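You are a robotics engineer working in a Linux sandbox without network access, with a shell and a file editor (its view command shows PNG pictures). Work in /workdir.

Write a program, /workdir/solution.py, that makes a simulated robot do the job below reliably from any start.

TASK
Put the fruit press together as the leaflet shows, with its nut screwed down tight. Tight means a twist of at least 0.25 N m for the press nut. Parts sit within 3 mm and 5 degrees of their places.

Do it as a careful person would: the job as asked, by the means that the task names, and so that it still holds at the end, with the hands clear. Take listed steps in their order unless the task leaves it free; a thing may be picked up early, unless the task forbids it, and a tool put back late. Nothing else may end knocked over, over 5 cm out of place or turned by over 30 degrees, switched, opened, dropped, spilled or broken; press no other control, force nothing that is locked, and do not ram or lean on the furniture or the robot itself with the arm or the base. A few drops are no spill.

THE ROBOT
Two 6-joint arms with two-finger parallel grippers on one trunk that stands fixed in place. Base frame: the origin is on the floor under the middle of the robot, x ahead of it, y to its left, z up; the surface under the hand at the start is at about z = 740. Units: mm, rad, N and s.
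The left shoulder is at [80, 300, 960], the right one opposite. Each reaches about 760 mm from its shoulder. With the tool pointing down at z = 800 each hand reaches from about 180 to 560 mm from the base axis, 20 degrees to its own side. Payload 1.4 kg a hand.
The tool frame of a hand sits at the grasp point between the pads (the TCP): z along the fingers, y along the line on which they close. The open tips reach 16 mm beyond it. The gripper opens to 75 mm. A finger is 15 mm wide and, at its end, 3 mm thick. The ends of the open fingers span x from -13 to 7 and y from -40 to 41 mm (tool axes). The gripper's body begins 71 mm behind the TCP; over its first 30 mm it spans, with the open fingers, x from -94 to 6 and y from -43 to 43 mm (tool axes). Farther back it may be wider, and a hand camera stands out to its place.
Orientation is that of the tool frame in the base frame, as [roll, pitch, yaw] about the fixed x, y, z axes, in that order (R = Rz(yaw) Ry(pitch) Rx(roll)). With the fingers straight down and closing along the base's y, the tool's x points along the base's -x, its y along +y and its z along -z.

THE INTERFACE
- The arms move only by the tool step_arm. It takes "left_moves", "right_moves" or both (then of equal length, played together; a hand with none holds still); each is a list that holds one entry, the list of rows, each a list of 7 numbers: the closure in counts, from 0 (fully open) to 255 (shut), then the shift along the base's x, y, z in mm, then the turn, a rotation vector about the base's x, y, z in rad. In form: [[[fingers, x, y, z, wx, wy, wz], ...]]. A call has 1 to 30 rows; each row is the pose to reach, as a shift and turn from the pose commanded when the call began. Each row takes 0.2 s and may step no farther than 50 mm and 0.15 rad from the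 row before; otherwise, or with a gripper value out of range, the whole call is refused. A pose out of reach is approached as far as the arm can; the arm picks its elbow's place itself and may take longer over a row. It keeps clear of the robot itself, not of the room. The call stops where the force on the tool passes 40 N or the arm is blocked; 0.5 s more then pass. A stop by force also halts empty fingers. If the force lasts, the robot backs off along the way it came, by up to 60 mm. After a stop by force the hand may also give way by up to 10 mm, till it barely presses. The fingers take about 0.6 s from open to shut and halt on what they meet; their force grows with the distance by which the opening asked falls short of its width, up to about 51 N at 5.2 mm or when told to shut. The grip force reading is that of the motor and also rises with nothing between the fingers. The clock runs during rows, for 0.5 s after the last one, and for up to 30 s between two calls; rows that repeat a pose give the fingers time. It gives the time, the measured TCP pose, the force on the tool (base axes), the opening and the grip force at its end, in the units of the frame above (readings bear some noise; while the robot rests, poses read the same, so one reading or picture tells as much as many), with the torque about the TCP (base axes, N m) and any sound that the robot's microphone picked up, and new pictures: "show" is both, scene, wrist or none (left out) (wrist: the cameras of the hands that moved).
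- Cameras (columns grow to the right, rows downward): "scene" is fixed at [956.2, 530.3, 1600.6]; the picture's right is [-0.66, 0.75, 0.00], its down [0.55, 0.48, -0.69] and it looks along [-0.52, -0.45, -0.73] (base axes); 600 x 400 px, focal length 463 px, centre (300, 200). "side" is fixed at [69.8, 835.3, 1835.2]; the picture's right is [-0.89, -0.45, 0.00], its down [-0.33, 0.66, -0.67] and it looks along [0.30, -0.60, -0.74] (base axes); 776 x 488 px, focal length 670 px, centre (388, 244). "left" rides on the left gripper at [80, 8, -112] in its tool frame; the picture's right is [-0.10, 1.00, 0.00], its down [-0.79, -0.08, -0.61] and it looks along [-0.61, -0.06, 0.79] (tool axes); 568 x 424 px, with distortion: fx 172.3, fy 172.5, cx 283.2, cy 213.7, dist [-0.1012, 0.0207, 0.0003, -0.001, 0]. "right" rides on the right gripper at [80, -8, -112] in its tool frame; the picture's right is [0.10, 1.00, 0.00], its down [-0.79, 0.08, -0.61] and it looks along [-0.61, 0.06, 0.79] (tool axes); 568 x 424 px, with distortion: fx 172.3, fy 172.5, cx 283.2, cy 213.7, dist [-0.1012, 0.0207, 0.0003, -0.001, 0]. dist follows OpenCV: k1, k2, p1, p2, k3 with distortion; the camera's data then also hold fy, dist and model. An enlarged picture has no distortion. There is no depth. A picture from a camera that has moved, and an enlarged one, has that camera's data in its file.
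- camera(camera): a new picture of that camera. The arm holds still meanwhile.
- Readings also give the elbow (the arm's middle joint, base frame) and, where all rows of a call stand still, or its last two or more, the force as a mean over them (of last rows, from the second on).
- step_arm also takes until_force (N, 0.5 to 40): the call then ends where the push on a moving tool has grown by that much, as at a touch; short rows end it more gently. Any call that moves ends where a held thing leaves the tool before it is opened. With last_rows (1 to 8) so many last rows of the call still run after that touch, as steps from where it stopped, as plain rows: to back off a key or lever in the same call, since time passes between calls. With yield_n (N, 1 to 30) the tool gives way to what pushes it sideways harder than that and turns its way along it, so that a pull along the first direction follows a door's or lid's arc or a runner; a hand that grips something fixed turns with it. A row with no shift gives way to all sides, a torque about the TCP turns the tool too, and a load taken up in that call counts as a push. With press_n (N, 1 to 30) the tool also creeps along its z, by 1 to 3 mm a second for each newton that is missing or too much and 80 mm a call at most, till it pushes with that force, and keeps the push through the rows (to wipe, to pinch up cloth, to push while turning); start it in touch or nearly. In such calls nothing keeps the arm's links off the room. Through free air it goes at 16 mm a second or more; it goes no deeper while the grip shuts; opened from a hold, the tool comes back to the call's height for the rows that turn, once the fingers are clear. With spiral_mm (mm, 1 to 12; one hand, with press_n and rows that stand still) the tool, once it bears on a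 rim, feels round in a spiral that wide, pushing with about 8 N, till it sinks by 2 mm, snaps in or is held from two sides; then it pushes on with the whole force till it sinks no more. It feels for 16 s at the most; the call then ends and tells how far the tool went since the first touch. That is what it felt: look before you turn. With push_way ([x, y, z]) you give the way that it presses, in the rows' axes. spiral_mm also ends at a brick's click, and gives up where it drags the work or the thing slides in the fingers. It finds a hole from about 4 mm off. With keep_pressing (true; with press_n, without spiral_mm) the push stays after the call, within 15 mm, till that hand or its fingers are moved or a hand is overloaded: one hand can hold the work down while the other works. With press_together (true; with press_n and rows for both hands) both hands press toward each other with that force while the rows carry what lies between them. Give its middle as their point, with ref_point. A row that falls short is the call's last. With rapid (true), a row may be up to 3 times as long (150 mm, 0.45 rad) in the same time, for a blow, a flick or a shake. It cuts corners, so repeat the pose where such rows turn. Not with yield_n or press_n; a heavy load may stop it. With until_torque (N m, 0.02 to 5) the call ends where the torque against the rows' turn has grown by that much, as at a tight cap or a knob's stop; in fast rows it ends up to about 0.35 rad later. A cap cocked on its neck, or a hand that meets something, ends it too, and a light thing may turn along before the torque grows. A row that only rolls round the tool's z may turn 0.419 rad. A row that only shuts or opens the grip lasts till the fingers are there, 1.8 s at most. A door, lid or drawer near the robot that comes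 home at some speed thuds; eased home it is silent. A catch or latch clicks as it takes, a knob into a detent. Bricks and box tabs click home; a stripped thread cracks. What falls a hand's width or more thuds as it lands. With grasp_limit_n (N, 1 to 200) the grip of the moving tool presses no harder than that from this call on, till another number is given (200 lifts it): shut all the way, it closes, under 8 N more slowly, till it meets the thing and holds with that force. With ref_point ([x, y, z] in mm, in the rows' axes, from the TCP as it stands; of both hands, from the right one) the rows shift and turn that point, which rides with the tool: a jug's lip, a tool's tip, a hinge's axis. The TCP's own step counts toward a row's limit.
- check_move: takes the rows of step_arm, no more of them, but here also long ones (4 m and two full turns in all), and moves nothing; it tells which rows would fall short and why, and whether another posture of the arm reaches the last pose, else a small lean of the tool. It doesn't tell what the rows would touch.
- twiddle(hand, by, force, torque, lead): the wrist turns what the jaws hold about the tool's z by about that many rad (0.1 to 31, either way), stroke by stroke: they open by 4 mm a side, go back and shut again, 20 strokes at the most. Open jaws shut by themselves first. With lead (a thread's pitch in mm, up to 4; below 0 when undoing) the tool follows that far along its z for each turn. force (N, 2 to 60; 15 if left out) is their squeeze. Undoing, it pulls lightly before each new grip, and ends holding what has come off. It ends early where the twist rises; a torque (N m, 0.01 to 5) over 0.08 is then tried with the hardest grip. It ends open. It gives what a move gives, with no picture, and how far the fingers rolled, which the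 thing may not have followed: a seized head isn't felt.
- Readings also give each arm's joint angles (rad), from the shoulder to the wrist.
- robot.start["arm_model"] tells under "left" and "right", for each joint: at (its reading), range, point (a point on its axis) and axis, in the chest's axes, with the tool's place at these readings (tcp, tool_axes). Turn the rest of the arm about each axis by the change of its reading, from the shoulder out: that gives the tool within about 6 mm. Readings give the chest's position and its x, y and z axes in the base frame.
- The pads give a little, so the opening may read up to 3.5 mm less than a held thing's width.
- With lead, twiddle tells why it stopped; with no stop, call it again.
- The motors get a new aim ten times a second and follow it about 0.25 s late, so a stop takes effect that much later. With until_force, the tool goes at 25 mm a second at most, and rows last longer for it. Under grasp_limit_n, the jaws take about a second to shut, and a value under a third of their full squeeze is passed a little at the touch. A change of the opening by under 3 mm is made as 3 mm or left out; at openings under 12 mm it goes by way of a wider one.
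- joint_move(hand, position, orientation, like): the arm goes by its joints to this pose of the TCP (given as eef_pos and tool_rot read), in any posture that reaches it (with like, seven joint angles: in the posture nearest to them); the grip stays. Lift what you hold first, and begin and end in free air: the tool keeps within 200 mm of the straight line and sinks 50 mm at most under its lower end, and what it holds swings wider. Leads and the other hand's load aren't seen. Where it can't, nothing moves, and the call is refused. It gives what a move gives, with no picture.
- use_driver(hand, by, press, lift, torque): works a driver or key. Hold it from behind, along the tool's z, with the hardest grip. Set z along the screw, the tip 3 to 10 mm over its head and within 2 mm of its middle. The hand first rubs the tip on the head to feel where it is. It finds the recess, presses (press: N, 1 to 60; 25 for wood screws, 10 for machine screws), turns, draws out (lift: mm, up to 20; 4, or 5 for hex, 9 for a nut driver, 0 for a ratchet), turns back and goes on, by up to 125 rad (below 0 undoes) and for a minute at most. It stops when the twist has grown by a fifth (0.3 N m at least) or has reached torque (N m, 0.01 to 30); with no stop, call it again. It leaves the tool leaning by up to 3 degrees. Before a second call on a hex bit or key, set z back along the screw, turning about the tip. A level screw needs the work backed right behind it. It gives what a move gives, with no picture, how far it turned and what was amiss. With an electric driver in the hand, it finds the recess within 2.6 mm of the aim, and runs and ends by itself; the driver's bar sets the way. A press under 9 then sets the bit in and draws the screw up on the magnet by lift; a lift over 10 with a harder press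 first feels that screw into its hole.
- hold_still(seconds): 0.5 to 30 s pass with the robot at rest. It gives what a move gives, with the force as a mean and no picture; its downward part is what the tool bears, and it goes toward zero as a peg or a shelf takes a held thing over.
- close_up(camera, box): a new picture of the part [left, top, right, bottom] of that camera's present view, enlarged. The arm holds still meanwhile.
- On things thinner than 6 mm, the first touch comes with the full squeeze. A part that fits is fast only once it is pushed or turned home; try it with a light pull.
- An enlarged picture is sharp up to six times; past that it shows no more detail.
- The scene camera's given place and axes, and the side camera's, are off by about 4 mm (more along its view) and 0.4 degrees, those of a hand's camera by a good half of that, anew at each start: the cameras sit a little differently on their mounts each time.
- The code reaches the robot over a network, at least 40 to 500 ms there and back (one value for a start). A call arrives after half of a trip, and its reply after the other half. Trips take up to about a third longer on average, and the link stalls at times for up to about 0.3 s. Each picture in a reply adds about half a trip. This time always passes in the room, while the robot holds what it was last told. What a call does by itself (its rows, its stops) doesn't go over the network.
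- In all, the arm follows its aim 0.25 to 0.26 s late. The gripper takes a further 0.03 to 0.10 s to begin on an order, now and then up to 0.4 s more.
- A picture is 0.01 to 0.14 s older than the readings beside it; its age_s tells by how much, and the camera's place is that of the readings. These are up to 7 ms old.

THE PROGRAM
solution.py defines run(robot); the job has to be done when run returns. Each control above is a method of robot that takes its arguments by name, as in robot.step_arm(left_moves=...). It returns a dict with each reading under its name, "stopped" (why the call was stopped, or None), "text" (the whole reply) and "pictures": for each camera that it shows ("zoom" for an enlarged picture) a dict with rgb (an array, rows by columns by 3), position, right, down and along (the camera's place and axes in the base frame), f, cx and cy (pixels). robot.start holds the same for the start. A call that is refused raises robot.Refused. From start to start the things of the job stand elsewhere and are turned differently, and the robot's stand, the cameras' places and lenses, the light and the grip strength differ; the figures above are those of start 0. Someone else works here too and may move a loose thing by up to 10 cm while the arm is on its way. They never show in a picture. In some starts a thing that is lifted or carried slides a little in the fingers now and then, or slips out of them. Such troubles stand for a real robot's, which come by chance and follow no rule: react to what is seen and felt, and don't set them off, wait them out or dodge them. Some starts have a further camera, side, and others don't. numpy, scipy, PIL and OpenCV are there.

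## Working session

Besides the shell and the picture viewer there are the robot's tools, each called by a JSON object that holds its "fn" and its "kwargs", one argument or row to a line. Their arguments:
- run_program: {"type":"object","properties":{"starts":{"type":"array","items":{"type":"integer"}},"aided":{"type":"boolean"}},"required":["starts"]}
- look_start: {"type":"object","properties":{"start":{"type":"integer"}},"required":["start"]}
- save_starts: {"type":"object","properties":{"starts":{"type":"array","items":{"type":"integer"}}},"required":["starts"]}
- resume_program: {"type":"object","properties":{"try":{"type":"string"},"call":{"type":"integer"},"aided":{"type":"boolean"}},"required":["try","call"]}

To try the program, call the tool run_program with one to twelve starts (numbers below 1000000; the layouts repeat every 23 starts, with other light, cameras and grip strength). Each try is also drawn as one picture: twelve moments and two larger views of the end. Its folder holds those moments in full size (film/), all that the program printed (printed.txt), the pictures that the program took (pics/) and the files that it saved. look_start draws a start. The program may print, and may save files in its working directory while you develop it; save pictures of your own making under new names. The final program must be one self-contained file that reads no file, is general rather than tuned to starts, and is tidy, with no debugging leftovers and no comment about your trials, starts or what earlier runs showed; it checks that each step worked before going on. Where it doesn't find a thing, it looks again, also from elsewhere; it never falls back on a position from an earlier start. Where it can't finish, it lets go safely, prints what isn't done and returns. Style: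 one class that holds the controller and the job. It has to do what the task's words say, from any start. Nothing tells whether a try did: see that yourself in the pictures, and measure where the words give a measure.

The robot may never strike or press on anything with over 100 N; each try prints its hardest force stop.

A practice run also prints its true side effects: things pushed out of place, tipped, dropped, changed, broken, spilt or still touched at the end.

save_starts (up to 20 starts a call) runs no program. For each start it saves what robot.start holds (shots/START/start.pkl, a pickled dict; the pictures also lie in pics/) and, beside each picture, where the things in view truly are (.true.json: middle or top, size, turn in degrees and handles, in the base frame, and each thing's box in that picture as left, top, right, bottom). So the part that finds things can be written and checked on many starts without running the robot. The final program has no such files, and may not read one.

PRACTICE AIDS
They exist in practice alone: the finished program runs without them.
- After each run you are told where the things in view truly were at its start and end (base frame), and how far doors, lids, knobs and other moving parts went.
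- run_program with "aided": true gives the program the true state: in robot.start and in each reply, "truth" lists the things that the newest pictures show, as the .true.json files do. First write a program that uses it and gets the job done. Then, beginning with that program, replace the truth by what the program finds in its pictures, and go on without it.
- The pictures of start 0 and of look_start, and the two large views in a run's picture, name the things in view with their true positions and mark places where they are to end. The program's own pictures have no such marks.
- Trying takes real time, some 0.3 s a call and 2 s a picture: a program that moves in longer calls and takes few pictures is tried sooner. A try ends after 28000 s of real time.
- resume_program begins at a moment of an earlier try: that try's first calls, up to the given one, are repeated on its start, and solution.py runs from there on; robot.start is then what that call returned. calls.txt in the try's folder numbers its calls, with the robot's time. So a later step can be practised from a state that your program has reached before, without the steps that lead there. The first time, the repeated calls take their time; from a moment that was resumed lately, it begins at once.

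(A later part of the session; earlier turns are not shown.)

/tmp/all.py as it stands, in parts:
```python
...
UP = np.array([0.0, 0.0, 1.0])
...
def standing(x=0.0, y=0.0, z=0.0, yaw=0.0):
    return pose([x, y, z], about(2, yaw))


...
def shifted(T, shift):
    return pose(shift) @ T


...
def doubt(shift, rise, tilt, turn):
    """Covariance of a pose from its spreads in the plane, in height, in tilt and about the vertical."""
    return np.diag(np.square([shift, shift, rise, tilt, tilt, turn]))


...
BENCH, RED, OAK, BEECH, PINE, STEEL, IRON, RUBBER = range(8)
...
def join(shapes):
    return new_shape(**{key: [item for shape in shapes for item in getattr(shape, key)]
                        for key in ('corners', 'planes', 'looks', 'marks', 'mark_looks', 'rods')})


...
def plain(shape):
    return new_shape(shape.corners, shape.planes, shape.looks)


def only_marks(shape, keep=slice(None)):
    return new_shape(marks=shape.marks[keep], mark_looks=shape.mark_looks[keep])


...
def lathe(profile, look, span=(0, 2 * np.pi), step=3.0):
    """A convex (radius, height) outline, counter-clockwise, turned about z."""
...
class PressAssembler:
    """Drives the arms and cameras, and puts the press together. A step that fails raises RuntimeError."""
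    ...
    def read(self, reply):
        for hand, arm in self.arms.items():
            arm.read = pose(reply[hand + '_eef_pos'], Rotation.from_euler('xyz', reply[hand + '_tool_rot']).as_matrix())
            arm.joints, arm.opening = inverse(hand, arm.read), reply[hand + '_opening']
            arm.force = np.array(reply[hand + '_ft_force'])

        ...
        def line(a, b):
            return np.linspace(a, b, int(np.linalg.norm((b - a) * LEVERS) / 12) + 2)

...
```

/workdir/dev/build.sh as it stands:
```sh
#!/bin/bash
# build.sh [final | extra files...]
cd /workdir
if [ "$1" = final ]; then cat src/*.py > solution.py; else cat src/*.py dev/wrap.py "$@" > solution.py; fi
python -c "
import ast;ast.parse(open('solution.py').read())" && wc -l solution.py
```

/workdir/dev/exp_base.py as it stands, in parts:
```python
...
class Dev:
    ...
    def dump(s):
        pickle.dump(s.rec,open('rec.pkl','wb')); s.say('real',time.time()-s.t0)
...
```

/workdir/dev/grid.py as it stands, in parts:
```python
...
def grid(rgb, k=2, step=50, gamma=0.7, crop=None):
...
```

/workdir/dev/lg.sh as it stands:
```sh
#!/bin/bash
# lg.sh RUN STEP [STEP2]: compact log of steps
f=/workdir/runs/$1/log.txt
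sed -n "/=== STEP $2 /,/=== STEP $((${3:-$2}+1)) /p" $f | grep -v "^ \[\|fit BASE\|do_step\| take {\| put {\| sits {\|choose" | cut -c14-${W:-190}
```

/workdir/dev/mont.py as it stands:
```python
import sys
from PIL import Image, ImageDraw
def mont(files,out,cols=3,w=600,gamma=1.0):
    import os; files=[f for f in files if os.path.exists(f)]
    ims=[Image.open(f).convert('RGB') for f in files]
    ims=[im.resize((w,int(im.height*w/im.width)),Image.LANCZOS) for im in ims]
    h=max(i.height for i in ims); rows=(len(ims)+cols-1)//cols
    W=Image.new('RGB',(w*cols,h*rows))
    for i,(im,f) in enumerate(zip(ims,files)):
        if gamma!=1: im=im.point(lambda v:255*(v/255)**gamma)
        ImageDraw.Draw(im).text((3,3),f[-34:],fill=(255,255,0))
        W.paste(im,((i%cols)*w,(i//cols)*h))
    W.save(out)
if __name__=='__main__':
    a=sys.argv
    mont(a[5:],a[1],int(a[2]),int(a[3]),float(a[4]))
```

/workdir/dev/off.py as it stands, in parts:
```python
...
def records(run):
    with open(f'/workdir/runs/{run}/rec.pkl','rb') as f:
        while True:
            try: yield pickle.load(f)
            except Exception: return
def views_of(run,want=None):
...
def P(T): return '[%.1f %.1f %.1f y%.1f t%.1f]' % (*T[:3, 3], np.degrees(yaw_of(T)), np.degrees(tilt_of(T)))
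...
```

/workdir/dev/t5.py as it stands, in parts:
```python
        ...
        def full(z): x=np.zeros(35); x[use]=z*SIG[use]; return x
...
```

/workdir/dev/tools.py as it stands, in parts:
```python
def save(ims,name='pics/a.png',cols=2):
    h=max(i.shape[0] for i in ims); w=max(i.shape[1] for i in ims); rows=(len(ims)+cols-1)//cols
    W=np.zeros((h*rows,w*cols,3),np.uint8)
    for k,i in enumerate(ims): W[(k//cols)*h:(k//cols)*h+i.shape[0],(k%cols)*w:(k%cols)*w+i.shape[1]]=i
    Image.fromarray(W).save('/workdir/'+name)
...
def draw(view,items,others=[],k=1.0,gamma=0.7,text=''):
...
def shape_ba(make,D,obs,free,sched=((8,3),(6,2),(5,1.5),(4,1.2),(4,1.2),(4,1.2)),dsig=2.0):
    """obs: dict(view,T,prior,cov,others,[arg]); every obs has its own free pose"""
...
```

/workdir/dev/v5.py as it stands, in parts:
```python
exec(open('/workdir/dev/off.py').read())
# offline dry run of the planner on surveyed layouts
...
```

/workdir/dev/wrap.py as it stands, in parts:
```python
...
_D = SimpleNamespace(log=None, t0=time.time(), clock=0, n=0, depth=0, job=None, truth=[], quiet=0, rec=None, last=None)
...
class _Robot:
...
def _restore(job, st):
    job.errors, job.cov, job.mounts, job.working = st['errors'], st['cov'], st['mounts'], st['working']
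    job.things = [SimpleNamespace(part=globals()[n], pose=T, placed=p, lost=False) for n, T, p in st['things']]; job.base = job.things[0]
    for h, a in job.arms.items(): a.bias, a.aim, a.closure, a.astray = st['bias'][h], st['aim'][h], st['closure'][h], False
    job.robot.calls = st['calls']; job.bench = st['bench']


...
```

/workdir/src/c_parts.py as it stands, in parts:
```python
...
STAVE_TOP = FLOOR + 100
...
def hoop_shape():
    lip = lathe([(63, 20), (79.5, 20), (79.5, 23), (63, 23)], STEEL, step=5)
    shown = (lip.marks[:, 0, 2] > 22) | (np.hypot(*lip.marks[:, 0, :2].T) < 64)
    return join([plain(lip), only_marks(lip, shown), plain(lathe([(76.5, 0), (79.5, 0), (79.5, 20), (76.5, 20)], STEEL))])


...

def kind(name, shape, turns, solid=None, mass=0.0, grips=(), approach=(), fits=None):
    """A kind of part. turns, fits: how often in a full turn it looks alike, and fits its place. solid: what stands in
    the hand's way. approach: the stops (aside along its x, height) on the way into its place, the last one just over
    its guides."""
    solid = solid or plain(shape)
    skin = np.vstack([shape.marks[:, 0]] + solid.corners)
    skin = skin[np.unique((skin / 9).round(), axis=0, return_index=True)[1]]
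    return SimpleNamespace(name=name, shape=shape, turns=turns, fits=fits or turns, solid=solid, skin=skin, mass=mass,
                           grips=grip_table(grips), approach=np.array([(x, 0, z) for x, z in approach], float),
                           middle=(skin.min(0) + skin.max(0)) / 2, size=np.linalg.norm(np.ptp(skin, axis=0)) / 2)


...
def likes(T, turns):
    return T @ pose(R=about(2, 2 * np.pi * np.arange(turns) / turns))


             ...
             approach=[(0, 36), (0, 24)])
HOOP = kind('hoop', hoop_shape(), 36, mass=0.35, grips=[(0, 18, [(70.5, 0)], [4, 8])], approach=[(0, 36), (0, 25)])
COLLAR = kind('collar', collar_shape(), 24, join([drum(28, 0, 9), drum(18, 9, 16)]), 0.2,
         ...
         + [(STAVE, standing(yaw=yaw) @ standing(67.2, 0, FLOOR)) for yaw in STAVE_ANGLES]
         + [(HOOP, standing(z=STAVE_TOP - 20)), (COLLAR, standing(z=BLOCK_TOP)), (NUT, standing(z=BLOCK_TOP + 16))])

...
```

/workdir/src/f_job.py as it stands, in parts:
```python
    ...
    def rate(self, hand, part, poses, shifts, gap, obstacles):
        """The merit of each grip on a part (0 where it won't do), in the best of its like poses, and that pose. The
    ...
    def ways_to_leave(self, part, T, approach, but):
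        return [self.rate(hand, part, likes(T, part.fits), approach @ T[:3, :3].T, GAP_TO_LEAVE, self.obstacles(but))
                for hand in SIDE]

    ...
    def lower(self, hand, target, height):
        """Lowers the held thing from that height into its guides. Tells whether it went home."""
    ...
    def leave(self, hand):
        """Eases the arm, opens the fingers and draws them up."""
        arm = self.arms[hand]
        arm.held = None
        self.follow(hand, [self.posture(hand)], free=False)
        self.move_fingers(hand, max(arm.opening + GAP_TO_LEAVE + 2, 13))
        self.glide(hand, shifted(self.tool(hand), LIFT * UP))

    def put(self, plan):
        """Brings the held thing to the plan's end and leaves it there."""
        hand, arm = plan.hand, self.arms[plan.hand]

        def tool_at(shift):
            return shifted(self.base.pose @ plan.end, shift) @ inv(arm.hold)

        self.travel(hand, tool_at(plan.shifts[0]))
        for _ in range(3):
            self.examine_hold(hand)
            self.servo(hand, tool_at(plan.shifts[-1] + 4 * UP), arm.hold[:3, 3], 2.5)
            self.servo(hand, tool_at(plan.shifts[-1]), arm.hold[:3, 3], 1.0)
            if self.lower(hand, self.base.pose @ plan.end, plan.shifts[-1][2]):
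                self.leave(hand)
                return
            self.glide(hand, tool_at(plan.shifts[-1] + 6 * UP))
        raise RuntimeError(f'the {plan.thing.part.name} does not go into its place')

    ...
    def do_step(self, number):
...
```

View /workdir/pics/m001.png

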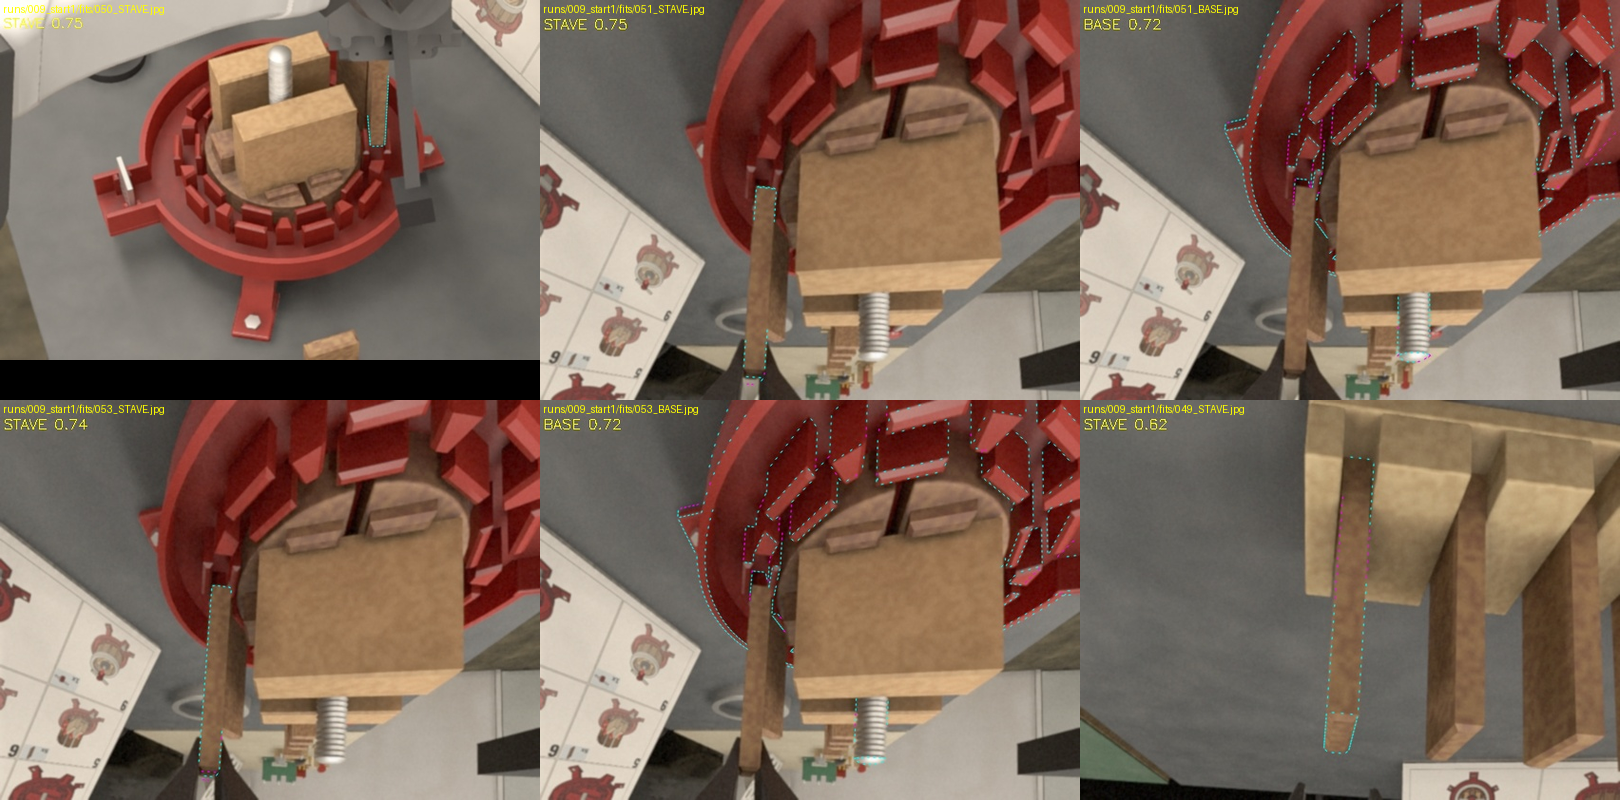

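```bash
cd /workdir && for r in 009_start0 009_start12; do echo $r; awk '/=== STEP/{printf "\n%s:", $5} /examine_hold/{e=1} /fit (STAVE|PLATE|BLOCK|STRAINER|HOOP)/{ if(e){ match($0,/TRUE-EST \[[^]]*\]/); printf " H%s", substr($0,RSTART+9,RLENGTH-9); e=0} } /jiggle/{printf " J"} /TROUBLE/{printf " TROUBLE"} / sits /{printf " S"} /relay/{printf " relay"}' runs/$r/log.txt; echo; done; dev/lg.sh 009_start12 15 | grep -v "call .* [lr] 1 miss" | head -70
```

```text
009_start0

0: H S
1: H[ 5.62 -1.06 -0.97] S
2: relay H[ 7.08  0.49 -0.88] H[ 5.84 -0.42 -1.18] J S
3: H[ 6.59 -0.55 -0.69] S
4: H[ 6.6  -0.1  -0.82] S
5: H[ 5.23 -1.14 -0.79] S
6: H[ 5.38  0.4  -0.99] S
7: H[ 5.38 -1.48 -1.37] J S
8: H[ 5.64 -0.26 -1.37] S
9: H[ 5.5 -0.1 -1.5] S
10: H[ 5.34 -1.04 -1.06] S
11: H[ 5.77 -0.62 -1.77] S
12: H[ 5.94 -1.32 -1.54] S
13: H[ 5.95 -1.93 -4.59] S
14: H[ 5.59 -1.41 -1.66] S
15: TROUBLE H[ 6.5  -2.36 -1.68] J J J J S H[ 5.93  0.36 -1.37] J J J H[ 4.78 -0.11 -0.29] J J J H[ 4.96 -0.67 -1.03] J J J TROUBLE TROUBLE
009_start12

0: H S
1: H[-2.04  0.79 -0.29] S
2: H[-1.99  0.53 -0.44] S
3: H[-3.34  0.47  0.24] S
4: H[-1.56  0.04 -2.65] S
5: H[-1.51 -2.16 -2.38] J S
6: H[-2.85  0.   -1.09] J S
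7: H[-2.11 -0.34 -1.47] S
8: H[-1.7   0.35 -0.76] J S
9: H[-2.2   0.13 -1.63] J S
10: H[-1.51 -0.56 -1.44] S
11: H[-1.15  0.05 -1.84] S
12: H[-1.91 -0.07 -1.34] S
13: H[-2.38  0.5  -3.02] S
14: H[-1.88 -0.09 -1.9 ] J S
15: H[-2.38 -0.57 -1.22] J J J J H[-2.33 -0.86 -1.04] J J J J H[-2.96 -0.2  -1.34] J J J TROUBLE TROUBLE
 === STEP 15 after call 355
   -> {thing=hoop[662.9 285.7 740.0 y2.3 t0.0] hand=left merit=3.91 start=[662.9 285.7 740.0 y92.3 t0.0] end=[0.0 0.0 126.1 y70.0 t0.0] shifts=[[ 0.  0. 36.]
   travel left [653.9 355.9 805.1 y-177.7 t150.0]
    . call 356 l 15 miss [2.18 3.39 1.02] F [-6.5 -0.2 -0.1] open 32.0
   fit HOOP (v90) sup 0.68 n 176 [-4.9 2.4 -4.0 | 0.2 0.3 -4.7] [658.0 288.1 736.0 y87.5 t0.4] TRUE-EST [ 1.96 -4.01  3.51] yaw -100.0 tilt 0
   . call 358 l 2 miss [ 1.4  -0.93  4.11] F [-3.5  0.3  1.1] open 32.0
   . call 359 l 4 miss [ 3.19 -0.08  2.99] F [ 0.2 -0.1  1.2] open 32.0
   . call 364 l 4 miss [ 7.22 -1.16  5.11] F [ 1.8 -0.1 -2.9] open 13.3
   travel left [539.6 18.6 926.1 y160.1 t150.2]
    . call 365 l 14 miss [ 1.88 -4.93 10.98] F [ 5.2 -3.3 -1.1] open 13.3
   examine_hold left
    fit HOOP (v91 v92) sup 0.63 n 252 [-3.7 0.8 4.0 | -1.8 0.1 -0.8] [520.6 -54.1 916.7 y69.0 t3.4] TRUE-EST [-2.38 -0.57 -1.22] yaw -122.0 tilt 3
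   . call 368 l 2 miss [ 2.71 -2.02  4.13] F [ 1.1 -0.8 -0.7] open 13.3
   lower left [522.3 -50.1 866.1 y70.1 t0.0] 25.00
    . call 377 l 3 miss [ 0.91 -0.84  4.31] F [ 2.9 -1.5 -1.4] open 13.3
    jiggle left [542.3 17.5 904.5 y159.8 t150.7] 3
     . call 378 l 17 miss [-2.77  4.07 -7.41] F [ 5.2 -3.8  0.7] open 13.3
    . call 379 l 3 miss [ 0.83  0.3  12.4 ] F [ 1.8 -0.8  3.4] open 13.3
    jiggle left [542.3 17.5 896.1 y159.8 t150.7] 3
     . call 380 l 17 miss [-1.83  4.63 -0.3 ] F [ 1.9 -1.2  1.1] open 13.3
    jiggle left [542.3 17.5 893.8 y159.8 t150.7] 6
     . call 381 l 17 miss [-3.09  4.76 -0.27] F [ 0.7 -1.4  3.1] open 13.3
    jiggle left [542.3 17.5 891.5 y159.8 t150.7] 9
     . call 382 l 17 miss [-3.23  5.54 -0.27] F [ 0.3 -0.6  8.5] open 13.3
    -> False
   . call 383 l 3 miss [ 0.02 -0.81 -4.81] F [-3.6  1.9 -3.2] open 13.3
   examine_hold left
    fit HOOP (v93 v94) sup 0.63 n 254 [-0.6 0.2 0.4 | -0.1 0.1 -0.1] [522.3 -51.1 893.5 y70.1 t0.3] TRUE-EST [-2.33 -0.86 -1.04] yaw -121.0 tilt 1
   lower left [522.3 -50.1 866.1 y70.1 t0.0] 25.00
    . call 389 l 3 miss [0.49 0.38 4.14] F [-1.2  1.  -2. ] open 13.3
    jiggle left [542.7 17.3 904.0 y159.9 t150.6] 3
     . call 390 l 17 miss [-4.    3.58 -7.39] F [-2.7  2.4 -2.5] open 13.3
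    . call 391 l 3 miss [ 0.34  0.3  13.26] F [ 1.4 -0.2  1.9] open 13.3
    jiggle left [542.7 17.3 896.6 y159.9 t150.6] 3
     . call 392 l 17 miss [-2.87  3.85 -0.84] F [-3.5  2.7 -1.5] open 13.3
    jiggle left [542.7 17.3 893.8 y159.9 t150.6] 6
     . call 393 l 17 miss [-3.05  4.24  0.37] F [ 0.3 -0.5  4.9] open 13.3
    jiggle left [542.7 17.3 892.2 y159.9 t150.6] 9
     . call 394 l 17 miss [-3.59  5.23 -0.57] F [ 0.9 -3.2  8.3] open 13.3
    -> False
   . call 395 l 3 miss [ 0.47 -1.31  1.27] F [-4.9  3.8 -3.3] open 13.3
   examine_hold left
    fit HOOP (v95 v96) sup 0.63 n 255 [-0.0 -0.2 -0.0 | -0.2 0.0 0.0] [523.0 -51.9 898.8 y70.3 t0.4] TRUE-EST [-2.96 -0.2  -1.34] yaw -121.0 tilt 1
   lower left [522.4 -50.1 866.1 y70.1 t0.0] 25.00
    . call 400 l 3 miss [-0.83 -1.12 -0.5 ] F [ 3.4 -2.3 -0.4] open 13.3
    . call 401 l 4 miss [ 1.42 -1.64 13.3 ] F [ 2.2 -4.   3.6] open 13.3
    jiggle left [542.8 17.4 896.9 y159.7 t150.6] 3
     . call 402 l 17 miss [-0.01  1.2  -0.2 ] F [ 3.6 -1.7  2.6] open 13.3
    jiggle left [542.8 17.4 894.7 y159.7 t150.6] 6
     . call 403 l 17 miss [-1.74  4.06 -1.26] F [-3.5  1.5  2.8] open 13.3
    jiggle left [542.8 17.4 891.5 y159.7 t150.6] 9
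     . call 404 l 17 miss [-1.06  3.18 -0.2 ] F [ 2.1 -2.5  8.6] open 13.3
    -> False
   . call 405 l 3 miss [-0.65 -0.56 -0.92] F [-0.7 -0.1 -1.5] open 13.3
   TROUBLE the hoop does not go into its place
  recover
   TROUBLE still holding
 Traceback (most recent call last):
plan)
^^^^^
ion.py", line 1503, in outer
inner(self, *a, **kw)
~~~~~^^^^^^^^^^^^^^^^
ion.py", line 1354, in put
timeError(f'the {plan.thing.part.name} does not go into its place')
 the hoop does not go into its place

ng of the above exception, another exception occurred:

st recent call last):
```

```bash
cd /workdir && cat > dev/w1.py <<'E'
exec(open('/workdir/dev/off.py').read())
import matplotlib; matplotlib.use('Agg'); import matplotlib.pyplot as plt
runs=sys.argv[2:]
fig,ax=plt.subplots(len(runs),6,figsize=(18,3.2*len(runs)),squeeze=False)
for k,run in enumerate(runs):
    last={}; D=[]
    for r in records(run):
        if r[0]!='move': continue
        _,h,q0,ps,q1,aim,rd,F,M,load,kw=r
        if h in last and kw.get('free',True) and last[h][2] and load<0.03:
            D.append((len(ps),h=='left',*np.degrees(np.r_[rd-last[h][1],aim-rd,last[h][0]-last[h][1]])))
        last[h]=(aim,rd,kw.get('free',True))
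    D=np.array(D); s=D[:,0]<=4
    for j in range(6):
        ax[k,j].scatter(D[s,2+j],D[s,8+j],c=D[s,14+j],cmap='coolwarm',s=12); ax[k,j].set_xlim(-1,1); ax[k,j].set_ylim(-1.6,1.6); ax[k,j].grid()
plt.tight_layout(); plt.savefig(sys.argv[1],dpi=88)
E
python dev/w1.py pics/m002.png 009_start0 009_start1 009_start12
```

```text
Traceback (most recent call last):
  File "/workdir/dev/w1.py", line 2, in <module>
    import matplotlib; matplotlib.use('Agg'); import matplotlib.pyplot as plt
    ^^^^^^^^^^^^^^^^^
ModuleNotFoundError: No module named 'matplotlib'
```

View /workdir/pics/m002.png

```text
The path /workdir/pics/m002.png does not exist. Please provide a valid path.
```

```bash
cd /workdir && cat > dev/plot.py <<'E'
def panel(x,y,c=None,xl=None,yl=None,size=(265,265),title=''):
    w,h=size; im=np.full((h,w,3),255,np.uint8); xl=xl or (x.min(),x.max()); yl=yl or (y.min(),y.max())
    X_=lambda v:np.rint((v-xl[0])/(xl[1]-xl[0]+1e-9)*(w-1)).astype(int); Y_=lambda v:np.rint((1-(v-yl[0])/(yl[1]-yl[0]+1e-9))*(h-1)).astype(int)
    cv2.line(im,(int(X_(0)),0),(int(X_(0)),h),(180,180,180)); cv2.line(im,(0,int(Y_(0))),(w,int(Y_(0))),(180,180,180)); cv2.rectangle(im,(0,0),(w-1,h-1),(0,0,0))
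    c=np.zeros(len(x)) if c is None else (c-np.median(c))/(np.abs(c-np.median(c)).max()+1e-9)
    for a,b,k in zip(X_(x),Y_(y),c): cv2.circle(im,(int(a),int(b)),2,(int(127+127*k),60,int(127-127*k)),-1)
    cv2.putText(im,'%s x%.1f..%.1f y%.1f..%.1f'%(title,*xl,*yl),(3,12),0,.38,(0,0,0)); return im
E
cat > dev/w1.py <<'E'
exec(open('/workdir/dev/off.py').read()); exec(open('/workdir/dev/plot.py').read())
runs=sys.argv[2:]; ims=[]
for k,run in enumerate(runs):
    last={}; D=[]
    for r in records(run):
        if r[0]!='move': continue
        _,h,q0,ps,q1,aim,rd,F,M,load,kw=r
        if h in last and kw.get('free',True) and last[h][2] and load<0.03:
            D.append((len(ps),h=='left',*np.degrees(np.r_[rd-last[h][1],aim-rd,last[h][0]-last[h][1]])))
        last[h]=(aim,rd,kw.get('free',True))
    D=np.array(D); s=D[:,0]<=4
    for j in range(6): ims.append(panel(D[s,2+j],D[s,8+j],D[s,14+j],(-1,1),(-1.6,1.6),title='J%d'%(j+1)))
save(ims,sys.argv[1],6)
E
python dev/w1.py pics/m002.png 009_start0 009_start1 009_start12
```

```text
(no output)
```

View /workdir/pics/m002.png

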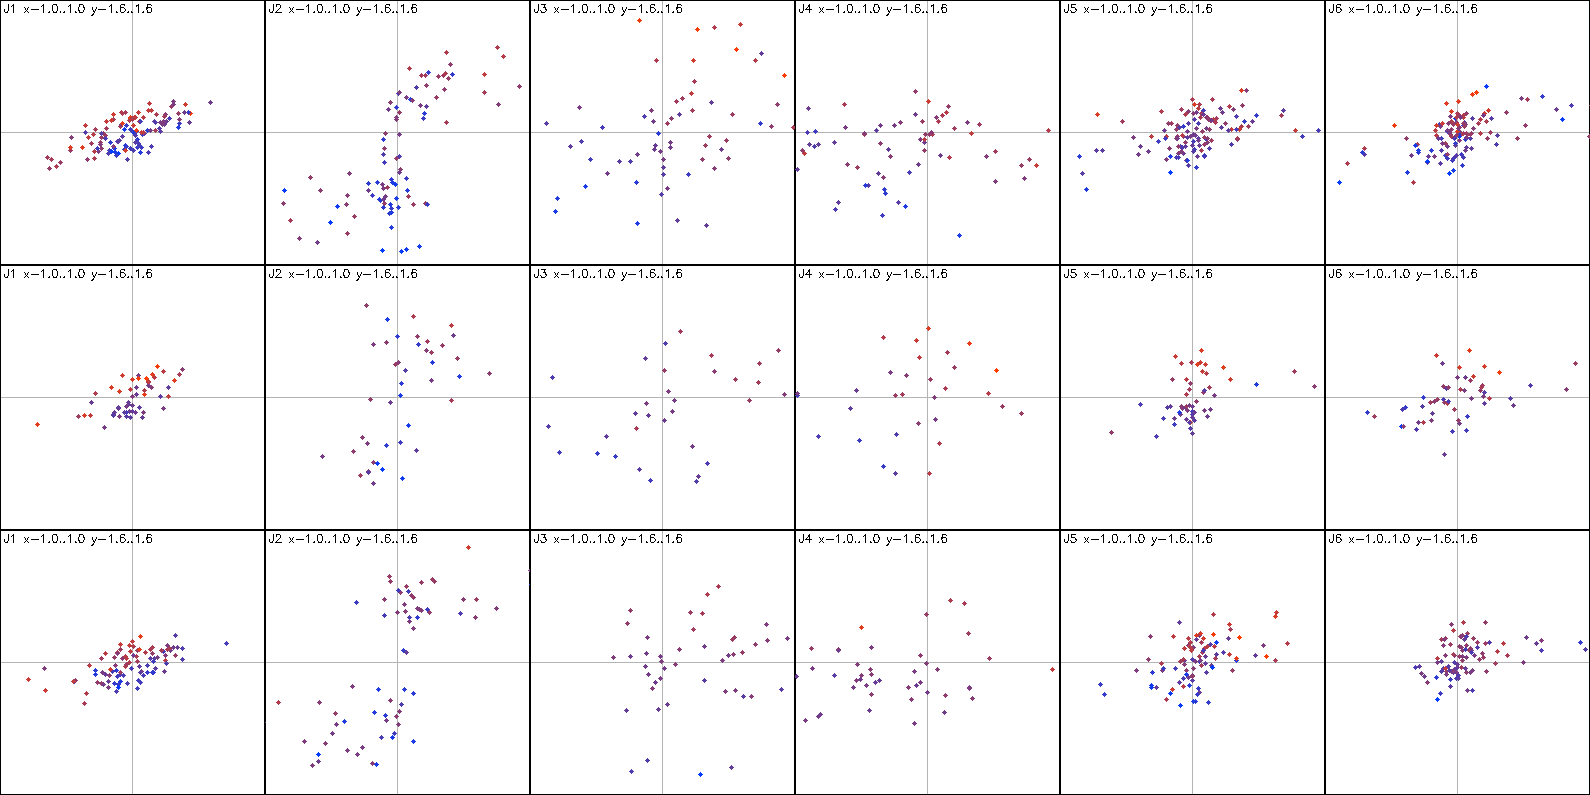

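```bash
cd /workdir && cat > dev/w2.py <<'E'
exec(open('/workdir/dev/off.py').read()); exec(open('/workdir/dev/plot.py').read())
runs=sys.argv[2:]; ims=[]; D=[]
for k,run in enumerate(runs):
    last={}
    for r in records(run):
        if r[0]!='move': continue
        _,h,q0,ps,q1,aim,rd,F,M,load,kw=r
        if h in last and kw.get('free',True) and last[h][2] and load<0.03 and len(ps)==1 and last[h][3]==load:
            D.append(np.degrees([rd-last[h][1],aim-last[h][0],last[h][0]-last[h][1],aim-last[h][1],ps[-1]-q0,q1-q0]))
        last[h]=(aim,rd,kw.get('free',True),load)
D=np.array(D); print(D.shape)
for j in range(6): ims.append(panel(D[:,3,j],D[:,0,j],D[:,2,j],(-2,2),(-1.5,1.5),title='J%d dq/ask'%(j+1)))
for j in range(6): ims.append(panel(D[:,1,j],D[:,0,j],D[:,2,j],(-2,2),(-1.5,1.5),title='dq/daim'))
for j in range(6): ims.append(panel(D[:,4,j],D[:,5,j],D[:,2,j],(-1,1),(-1,1),title='got/want'))
for j in range(6):
    A=np.column_stack([D[:,1,j],D[:,2,j],np.ones(len(D))]); x=np.linalg.lstsq(A,D[:,0,j],rcond=None)[0]
    print(j+1,x,'res %.3f'%np.std(A@x-D[:,0,j]),'now %.3f'%np.std(D[:,5,j]-D[:,4,j]),'want %.3f'%np.std(D[:,4,j]))
save(ims,sys.argv[1],6)
E
python dev/w2.py pics/m003.png 009_start0 009_start1 009_start12
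```

```text
(199, 6, 6)
1 [ 0.6   0.27 -0.  ] res 0.075 now 0.112 want 0.191
2 [0.47 0.35 0.05] res 0.379 now 0.226 want 0.507
3 [0.91 0.5  0.05] res 0.477 now 0.464 want 1.196
4 [0.92 0.58 0.04] res 0.369 now 0.378 want 1.030
5 [ 0.69  0.41 -0.  ] res 0.144 now 0.131 want 0.330
6 [0.68 0.41 0.  ] res 0.129 now 0.129 want 0.323
```

View /workdir/pics/m003.png

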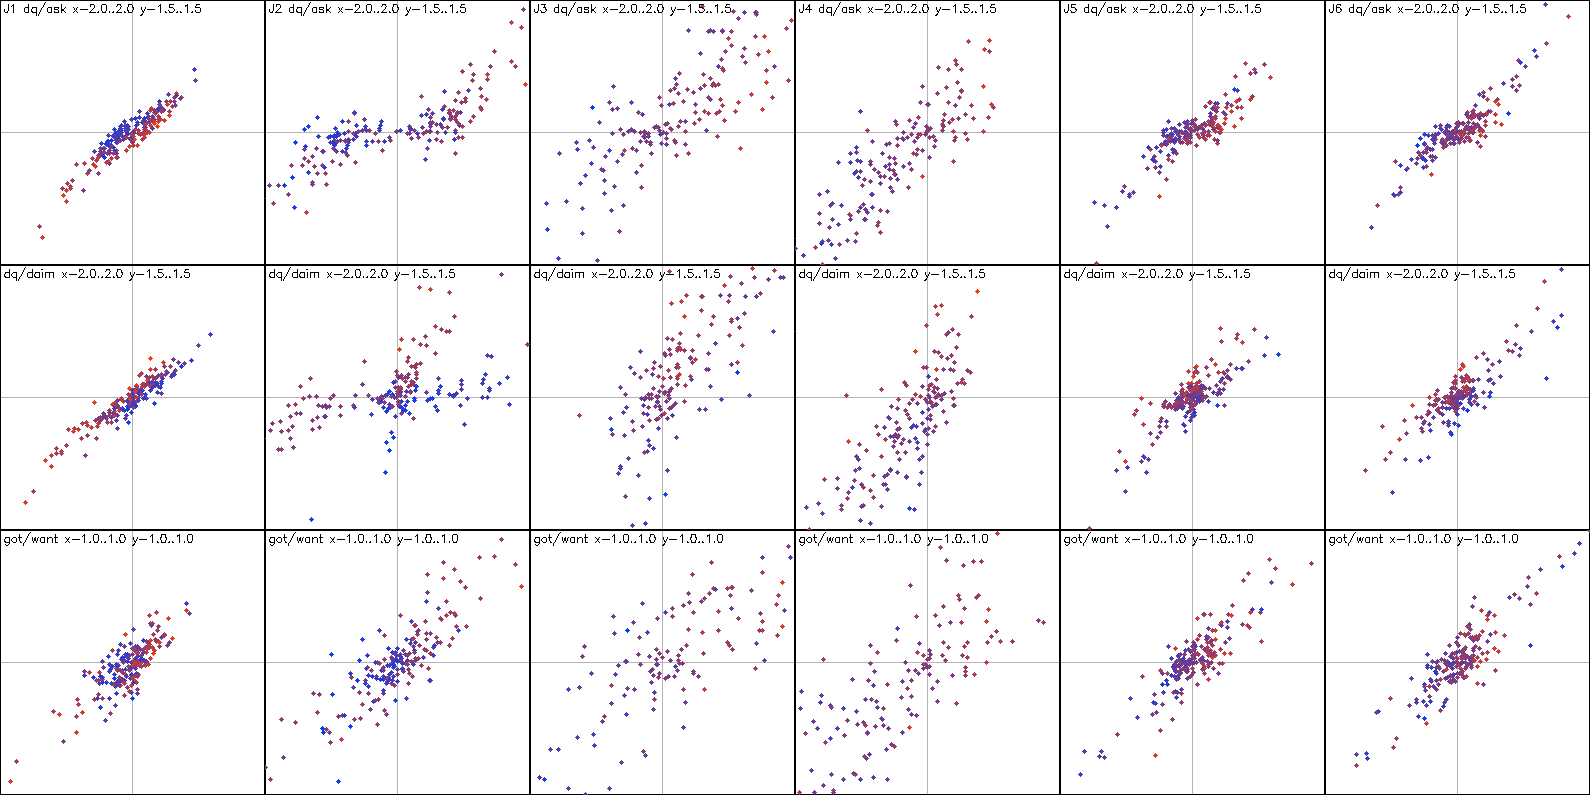

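```bash
cd /workdir && f=runs/009_start0/fits && python dev/mont.py pics/m004.png 3 540 1 $f/092_HOOP.jpg $f/096_HOOP.jpg $f/097_HOOP.jpg $f/098_HOOP.jpg $f/099_HOOP.jpg $f/100_HOOP.jpg; cat > dev/w3.py <<'E'
exec(open('/workdir/dev/off.py').read())
def make(D):
    lip = lathe([(D['ri'], D['h']-D['t']), (D['ro'], D['h']-D['t']), (D['ro'], D['h']), (D['ri'], D['h'])], STEEL, step=5.01)
    return join([lip, lathe([(D['rw'], 0), (D['ro'], 0), (D['ro'], D['h']-D['t']), (D['rw'], D['h']-D['t'])], STEEL,step=5.01)])
obs=[]
for run,want in (('009_start0',{92,95,96,97,98,99,100,101,102}),('009_start12',{90,91,92})):
    V=views_of(run,want)
    for r in records(run):
        if r[0]=='fit' and r[1]=='HOOP':
            for n,cam in r[2]:
                if n in V:
                    V[n].camera=cam; others=[(globals()[k].shape,T) for k,T in r[5]]; T=r[6].copy()
                    if T[2,3]<750: T[2,3]=740.5; cov=doubt(5,.3,.003,.01)
                    elif n in (98,99,100): T[2,3]=866.6; cov=doubt(5,.5,.02,.01)
                    else: cov=doubt(2,2,.02,.01)
                    obs.append(dict(view=V[n],T=T,prior=T.copy(),cov=cov,others=others))
D=shape_ba(make,dict(ri=61.7,ro=78.,rw=75.,h=22.,t=3.),obs,['ri','ro','h','t'],sched=((10,4),(8,3),(6,2),(5,1.5),(4,1.2),(4,1.2),(4,1.2)))
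for o in obs: print(o['view'].number,P(o['T']),o['w'])
save([draw(o['view'],[(make(D),o['T'])],o['others']) for o in obs[:6]],'pics/m005.png',3)
E
python dev/w3.py
```

```text
n 12 w 0.42 rms 0.99 ri=62.68(0.14), ro=77.13(0.14), h=22.19(0.36), t=-0.10(0.30)
92 [635.8 307.1 739.8 y75.7 t0.3] 0.41915987786204273
95 [627.8 306.8 740.0 y74.7 t0.3] 0.42996100718296665
96 [515.8 -55.6 921.9 y69.1 t5.5] 0.5427040476925945
97 [511.2 -54.3 922.0 y69.2 t5.2] 0.37032768474580174
98 [514.7 -46.3 866.7 y67.5 t1.6] 0.5008471994264357
99 [511.8 -45.2 867.9 y67.5 t0.1] 0.3947095041025831
100 [511.2 -46.6 867.7 y-102.0 t0.6] 0.38692868276337605
101 [518.9 -44.3 921.1 y-110.4 t3.6] 0.46432566447813317
102 [515.1 -47.6 920.4 y-110.4 t4.1] 0.41587037113553166
90 [656.7 289.4 739.3 y87.5 t0.7] 0.33589820946067267
91 [521.1 -56.0 918.3 y69.0 t3.9] 0.47482321885017464
92 [518.7 -52.2 918.1 y69.0 t4.0] 0.3530308554461278
```

View /workdir/pics/m005.png

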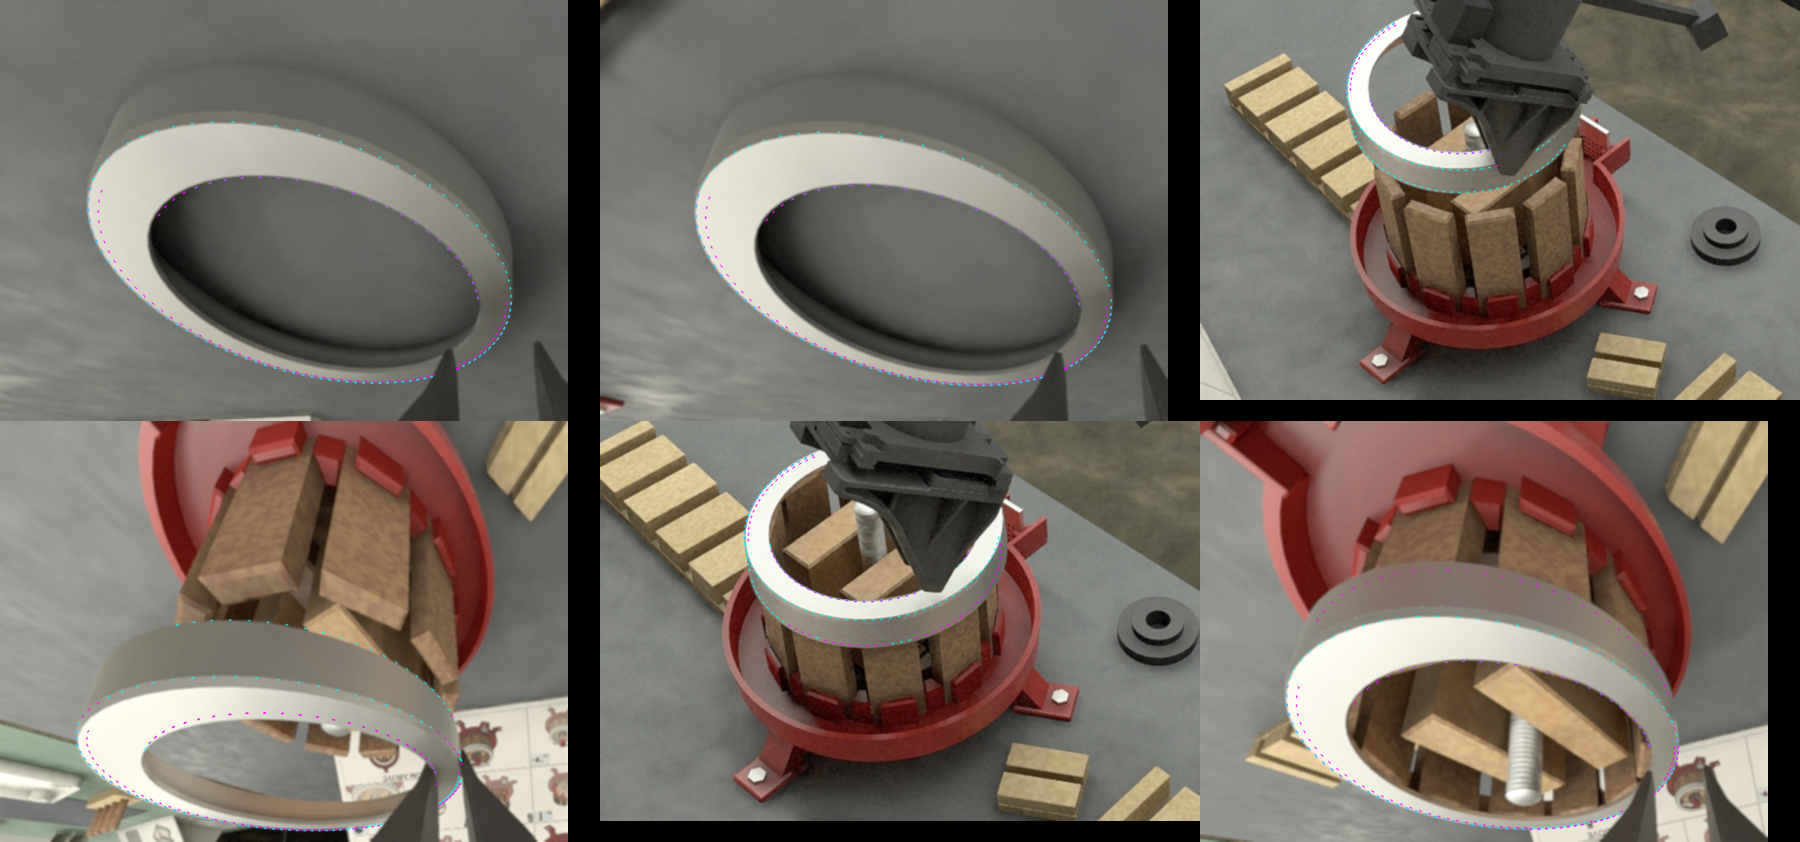

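```bash
cd /workdir && python - <<'E'
import re
def sub(f,a,b):
    s=open(f).read(); assert s.count(a)==1,(f,a,s.count(a)); open(f,'w').write(s.replace(a,b))
c='src/c_parts.py'
sub(c,'''    lip = lathe([(63, 20), (79.5, 20), (79.5, 23), (63, 23)], STEEL, step=5)
    shown = (lip.marks[:, 0, 2] > 22) | (np.hypot(*lip.marks[:, 0, :2].T) < 64)
    return join([plain(lip), only_marks(lip, shown), plain(lathe([(76.5, 0), (79.5, 0), (79.5, 20), (76.5, 20)], STEEL))])''',
'''    lip = lathe([(62.7, 20), (77.2, 20), (77.2, 22), (62.7, 22)], STEEL, step=5)
    shown = (lip.marks[:, 0, 2] > 21) | (np.hypot(*lip.marks[:, 0, :2].T) < 64)
    return join([plain(lip), only_marks(lip, shown), plain(lathe([(75.2, 0), (77.2, 0), (77.2, 20), (75.2, 20)], STEEL))])''')
sub(c,"mass=0.35, grips=[(0, 18, [(70.5, 0)], [4, 8])], approach=[(0, 36), (0, 25)])","mass=0.2, grips=[(0, 15, [(70, 0)], [10])], approach=[(0, 34), (0, 23)], drop=8)")
sub(c,"approach=(), fits=None):","approach=(), fits=None, drop=0):")
sub(c,"skin=skin, mass=mass,","skin=skin, mass=mass, drop=drop,")
sub(c,"(HOOP, standing(z=STAVE_TOP - 20))","(HOOP, standing(z=STAVE_TOP - 19))")
f='src/f_job.py'
sub(f,"self.lower(hand, self.base.pose @ plan.end, plan.shifts[-1][2])","self.lower(hand, shifted(self.base.pose @ plan.end, drop * UP), plan.shifts[-1][2] - drop)")
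sub(f,"        hand, arm = plan.hand, self.arms[plan.hand]\n\n        def tool_at","        hand, arm, drop = plan.hand, self.arms[plan.hand], plan.thing.part.drop * plan.final\n\n        def tool_at")
sub(f,"                self.leave(hand)\n                return\n","                self.leave(hand)\n                plan.thing.pose = shifted(plan.thing.pose, -drop * UP)\n                return\n")
sub(f,"[self.rate(hand, part, likes(T, part.fits), approach @ T[:3, :3].T,","[self.rate(hand, part, likes(shifted(T, part.drop * UP), part.fits), approach @ T[:3, :3].T - part.drop * UP,")
s=open(f).read(); s=s.replace("[self.rate(hand, part, likes(shifted(T, part.drop * UP), part.fits), approach @ T[:3, :3].T - part.drop * UP,","[self.rate(hand, part, likes(T, part.fits), approach @ T[:3, :3].T,"); open(f,'w').write(s)
E
cat > dev/res.sh <<'E'
#!/bin/bash
# res.sh RUN STEP LAST [extra]: build a solution that resumes RUN at STEP and goes on till LAST; prints the call to resume at
cat > /tmp/res.py <<X


def _main(job):
    _restore(job, pickle.load(open('/workdir/runs/$1/states/' + '$2'.zfill(2) + '.pkl', 'rb')))
    for number in range(${FROM:-$2}, $3 + 1): job.do_step(number)
    _after(job)


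def _after(job): pass
X
/workdir/dev/build.sh /tmp/res.py $4
python -c "
import pickle;print('call',pickle.load(open('/workdir/runs/$1/states/'+'$2'.zfill(2)+'.pkl','rb'))['calls'])"
E
chmod +x dev/res.sh; dev/res.sh 009_start12 15 17; sed -n 350,358p runs/009_start12/calls.txt | cut -c1-150; head -3 runs/009_start12/calls.txt | cut -c1-150
```

```text
1579 solution.py
call 355
350 680.1 s step_arm
351 681.3 s step_arm
352 682.8 s step_arm
353 684.6 s step_arm
354 685.1 s close_up
355 686.0 s close_up
356 691.0 s step_arm
357 691.4 s close_up
358 693.1 s step_arm
1 1.0 s joint_move
2 2.8 s step_arm
3 6.7 s step_arm
```

{"fn": "resume_program", "kwargs": {
  "try": "009_start12",
  "call": 355,
  "aided": true
}}

```text
start 12: the program crashed; ended at 686 s after 0 calls; force stops 0; side effects: none; picture: runs/010_start12/film.png
truly, at the start (base frame, mm): oak stave middle [509.0, 307.0, 798.0], turned -89.0 degrees; oak stave middle [510.0, 265.0, 798.0], turned -89.0 degrees; oak stave middle [511.0, 223.0, 798.0], turned -89.0 degrees; oak stave middle [511.0, 181.0, 798.0], turned -89.0 degrees; oak stave middle [512.0, 139.0, 798.0], turned -89.0 degrees; oak stave middle [527.0, -209.0, 798.0], turned -98.0 degrees; oak stave middle [522.0, -250.0, 798.0], turned -98.0 degrees; oak stave middle [516.0, -292.0, 798.0], turned -98.0 degrees; oak stave middle [510.0, -334.0, 798.0], turned -98.0 degrees; oak stave middle [505.0, -375.0, 798.0], turned -98.0 degrees; steel hoop middle [660.0, 284.0, 751.0], turned -100.0 degrees; half plate middle [377.0, -245.0, 761.0], turned -95.0 degrees; press block middle [651.0, -243.0, 773.0], turned -91.0 degrees; half plate middle [394.0, -399.0, 761.0], turned -118.0 degrees; press block middle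 [644.0, -338.0, 773.0], turned -93.0 degrees; thrust collar middle [384.0, 94.0, 748.0], turned -81.0 degrees
truly, at the end (base frame, mm): oak stave middle [456.0, -71.0, 835.0], turned -162.0 degrees; oak stave middle [520.0, 17.0, 835.0], turned -90.0 degrees; oak stave middle [584.0, -30.0, 835.0], turned -162.0 degrees; oak stave middle [456.0, -29.0, 835.0], turned 162.0 degrees; oak stave middle [560.0, 4.0, 835.0], turned -125.0 degrees; oak stave middle [481.0, -104.0, 835.0], turned -126.0 degrees; oak stave middle [481.0, 4.0, 835.0], turned -54.0 degrees; oak stave middle [520.0, -117.0, 835.0], turned -90.0 degrees; oak stave middle [560.0, -104.0, 835.0], turned -54.0 degrees; oak stave middle [584.0, -70.0, 835.0], turned -18.0 degrees; steel hoop middle [660.0, 284.0, 751.0], turned -100.0 degrees; half plate middle [490.0, -49.0, 806.0], turned 90.0 degrees; press block middle [521.0, -25.0, 840.0], turned -90.0 degrees; half plate middle [550.0, -50.0, 806.0], turned -90.0 degrees; press block middle [520.0, -75.0, 840.0], turned -91.0 degrees; thrust collar middle [384.0, 94.0, 748.0], turned -81.0 degrees
Traceback (most recent call last):
  File "solution.py", line 1567, in run
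    _D.job = job = PressAssembler(_Robot(robot)); _D.last = robot.start
                   ~~~~~~~~~~~~~~^^^^^^^^^^^^^^^
  File "solution.py", line 780, in __init__
    self.lenses = {name: robot.start['pictures'][name] for name in ('scene', *SIDE)}
                         ~~~~~~~~~~~~~~~~~~~~~~~^^^^^^
KeyError: 'scene'
```

```bash
cd /workdir && cat > dev/sub.py <<'E'
def sub(f,a,b):
    f='/workdir/'+f; s=open(f).read(); assert s.count(a)==1,(f,a,s.count(a)); open(f,'w').write(s.replace(a,b))
def cut(f,a,b,new):
    "replace from the start of a up to (not including) b"
    f='/workdir/'+f; s=open(f).read(); assert s.count(a)==1,(f,a,s.count(a)); i=s.index(a); j=s.index(b,i+1) if b else len(s); open(f,'w').write(s[:i]+new+s[j:])
E
python - <<'E'
exec(open('/workdir/dev/sub.py').read())
sub('dev/wrap.py',"    _D.job = job = PressAssembler(_Robot(robot)); _D.last = robot.start\n","""    if 'scene' not in robot.start['pictures'] or 'left' not in robot.start['pictures']:
        robot.start['pictures'].update(pickle.load(open(_FROM + '/states/pictures.pkl', 'rb')))
    pickle.dump({k: v for k, v in robot.start['pictures'].items() if k != 'zoom'}, open('states/pictures.pkl', 'wb'))
    _D.job = job = PressAssembler(_Robot(robot)); _D.last = robot.start
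""")
sub('dev/res.sh',"def _main(job):","_FROM = '/workdir/runs/$1'\n\n\ndef _main(job):")
import pickle
for s in (0,1,12): pickle.dump(pickle.load(open(f'/workdir/shots/{s}/start.pkl','rb'))['pictures'],open(f'/workdir/runs/009_start{s}/states/pictures.pkl','wb'))
E
dev/res.sh 009_start12 15 17
```

```text
1585 solution.py
call 355
```

{"fn": "resume_program", "kwargs": {
  "try": "009_start12",
  "call": 355,
  "aided": true
}}

```text
start 12: the program ran to its end; ended at 958 s after 96 calls; force stops 0; side effects: none; picture: runs/011_start12/film.png
truly, at the start (base frame, mm): oak stave middle [509.0, 307.0, 798.0], turned -89.0 degrees; oak stave middle [510.0, 265.0, 798.0], turned -89.0 degrees; oak stave middle [511.0, 223.0, 798.0], turned -89.0 degrees; oak stave middle [511.0, 181.0, 798.0], turned -89.0 degrees; oak stave middle [512.0, 139.0, 798.0], turned -89.0 degrees; oak stave middle [527.0, -209.0, 798.0], turned -98.0 degrees; oak stave middle [522.0, -250.0, 798.0], turned -98.0 degrees; oak stave middle [516.0, -292.0, 798.0], turned -98.0 degrees; oak stave middle [510.0, -334.0, 798.0], turned -98.0 degrees; oak stave middle [505.0, -375.0, 798.0], turned -98.0 degrees; steel hoop middle [660.0, 284.0, 751.0], turned -100.0 degrees; half plate middle [377.0, -245.0, 761.0], turned -95.0 degrees; press block middle [651.0, -243.0, 773.0], turned -91.0 degrees; half plate middle [394.0, -399.0, 761.0], turned -118.0 degrees; press block middle [644.0, -338.0, 773.0], turned -93.0 degrees; thrust collar middle [384.0, 94.0, 748.0], turned -81.0 degrees
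truly, at the end (base frame, mm): oak stave middle [457.0, -71.0, 835.0], turned -162.0 degrees; oak stave middle [520.0, 17.0, 835.0], turned -90.0 degrees; oak stave middle [584.0, -30.0, 835.0], turned -162.0 degrees; oak stave middle [456.0, -29.0, 835.0], turned 162.0 degrees; oak stave middle [559.0, 3.0, 835.0], turned -126.0 degrees; oak stave middle [481.0, -104.0, 835.0], turned -126.0 degrees; oak stave middle [481.0, 4.0, 835.0], turned -54.0 degrees; oak stave middle [520.0, -116.0, 835.0], turned -90.0 degrees; oak stave middle [559.0, -103.0, 835.0], turned -54.0 degrees; oak stave middle [584.0, -70.0, 835.0], turned -18.0 degrees; steel hoop middle [519.0, -48.0, 877.0], turned -124.0 degrees; half plate middle [490.0, -49.0, 806.0], turned 90.0 degrees; press block middle [521.0, -25.0, 840.0], turned -90.0 degrees; half plate middle [550.0, -50.0, 806.0], turned -90.0 degrees; press block middle [520.0, -75.0, 840.0], turned -91.0 degrees; thrust collar middle [384.0, 94.0, 748.0], turned -81.0 degrees
the collar is not where it was; trying again
the collar is not where it was; trying again
the collar is not where it was; trying again
the collar is not where it was; trying again
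the collar is not where it was; trying again
the collar is not where it was; trying again
the collar is not where it was; trying again
do_step(self, number)
  File "solution.py", line 1504, in outer
    try: r = inner(self, *a, **kw)
             ~~~~~^^^^^^^^^^^^^^^^
  File "solution.py", line 1405, in do_step
    raise RuntimeError(f'the {part.name} does not stay in its place')
RuntimeError: the collar does not stay in its place
```

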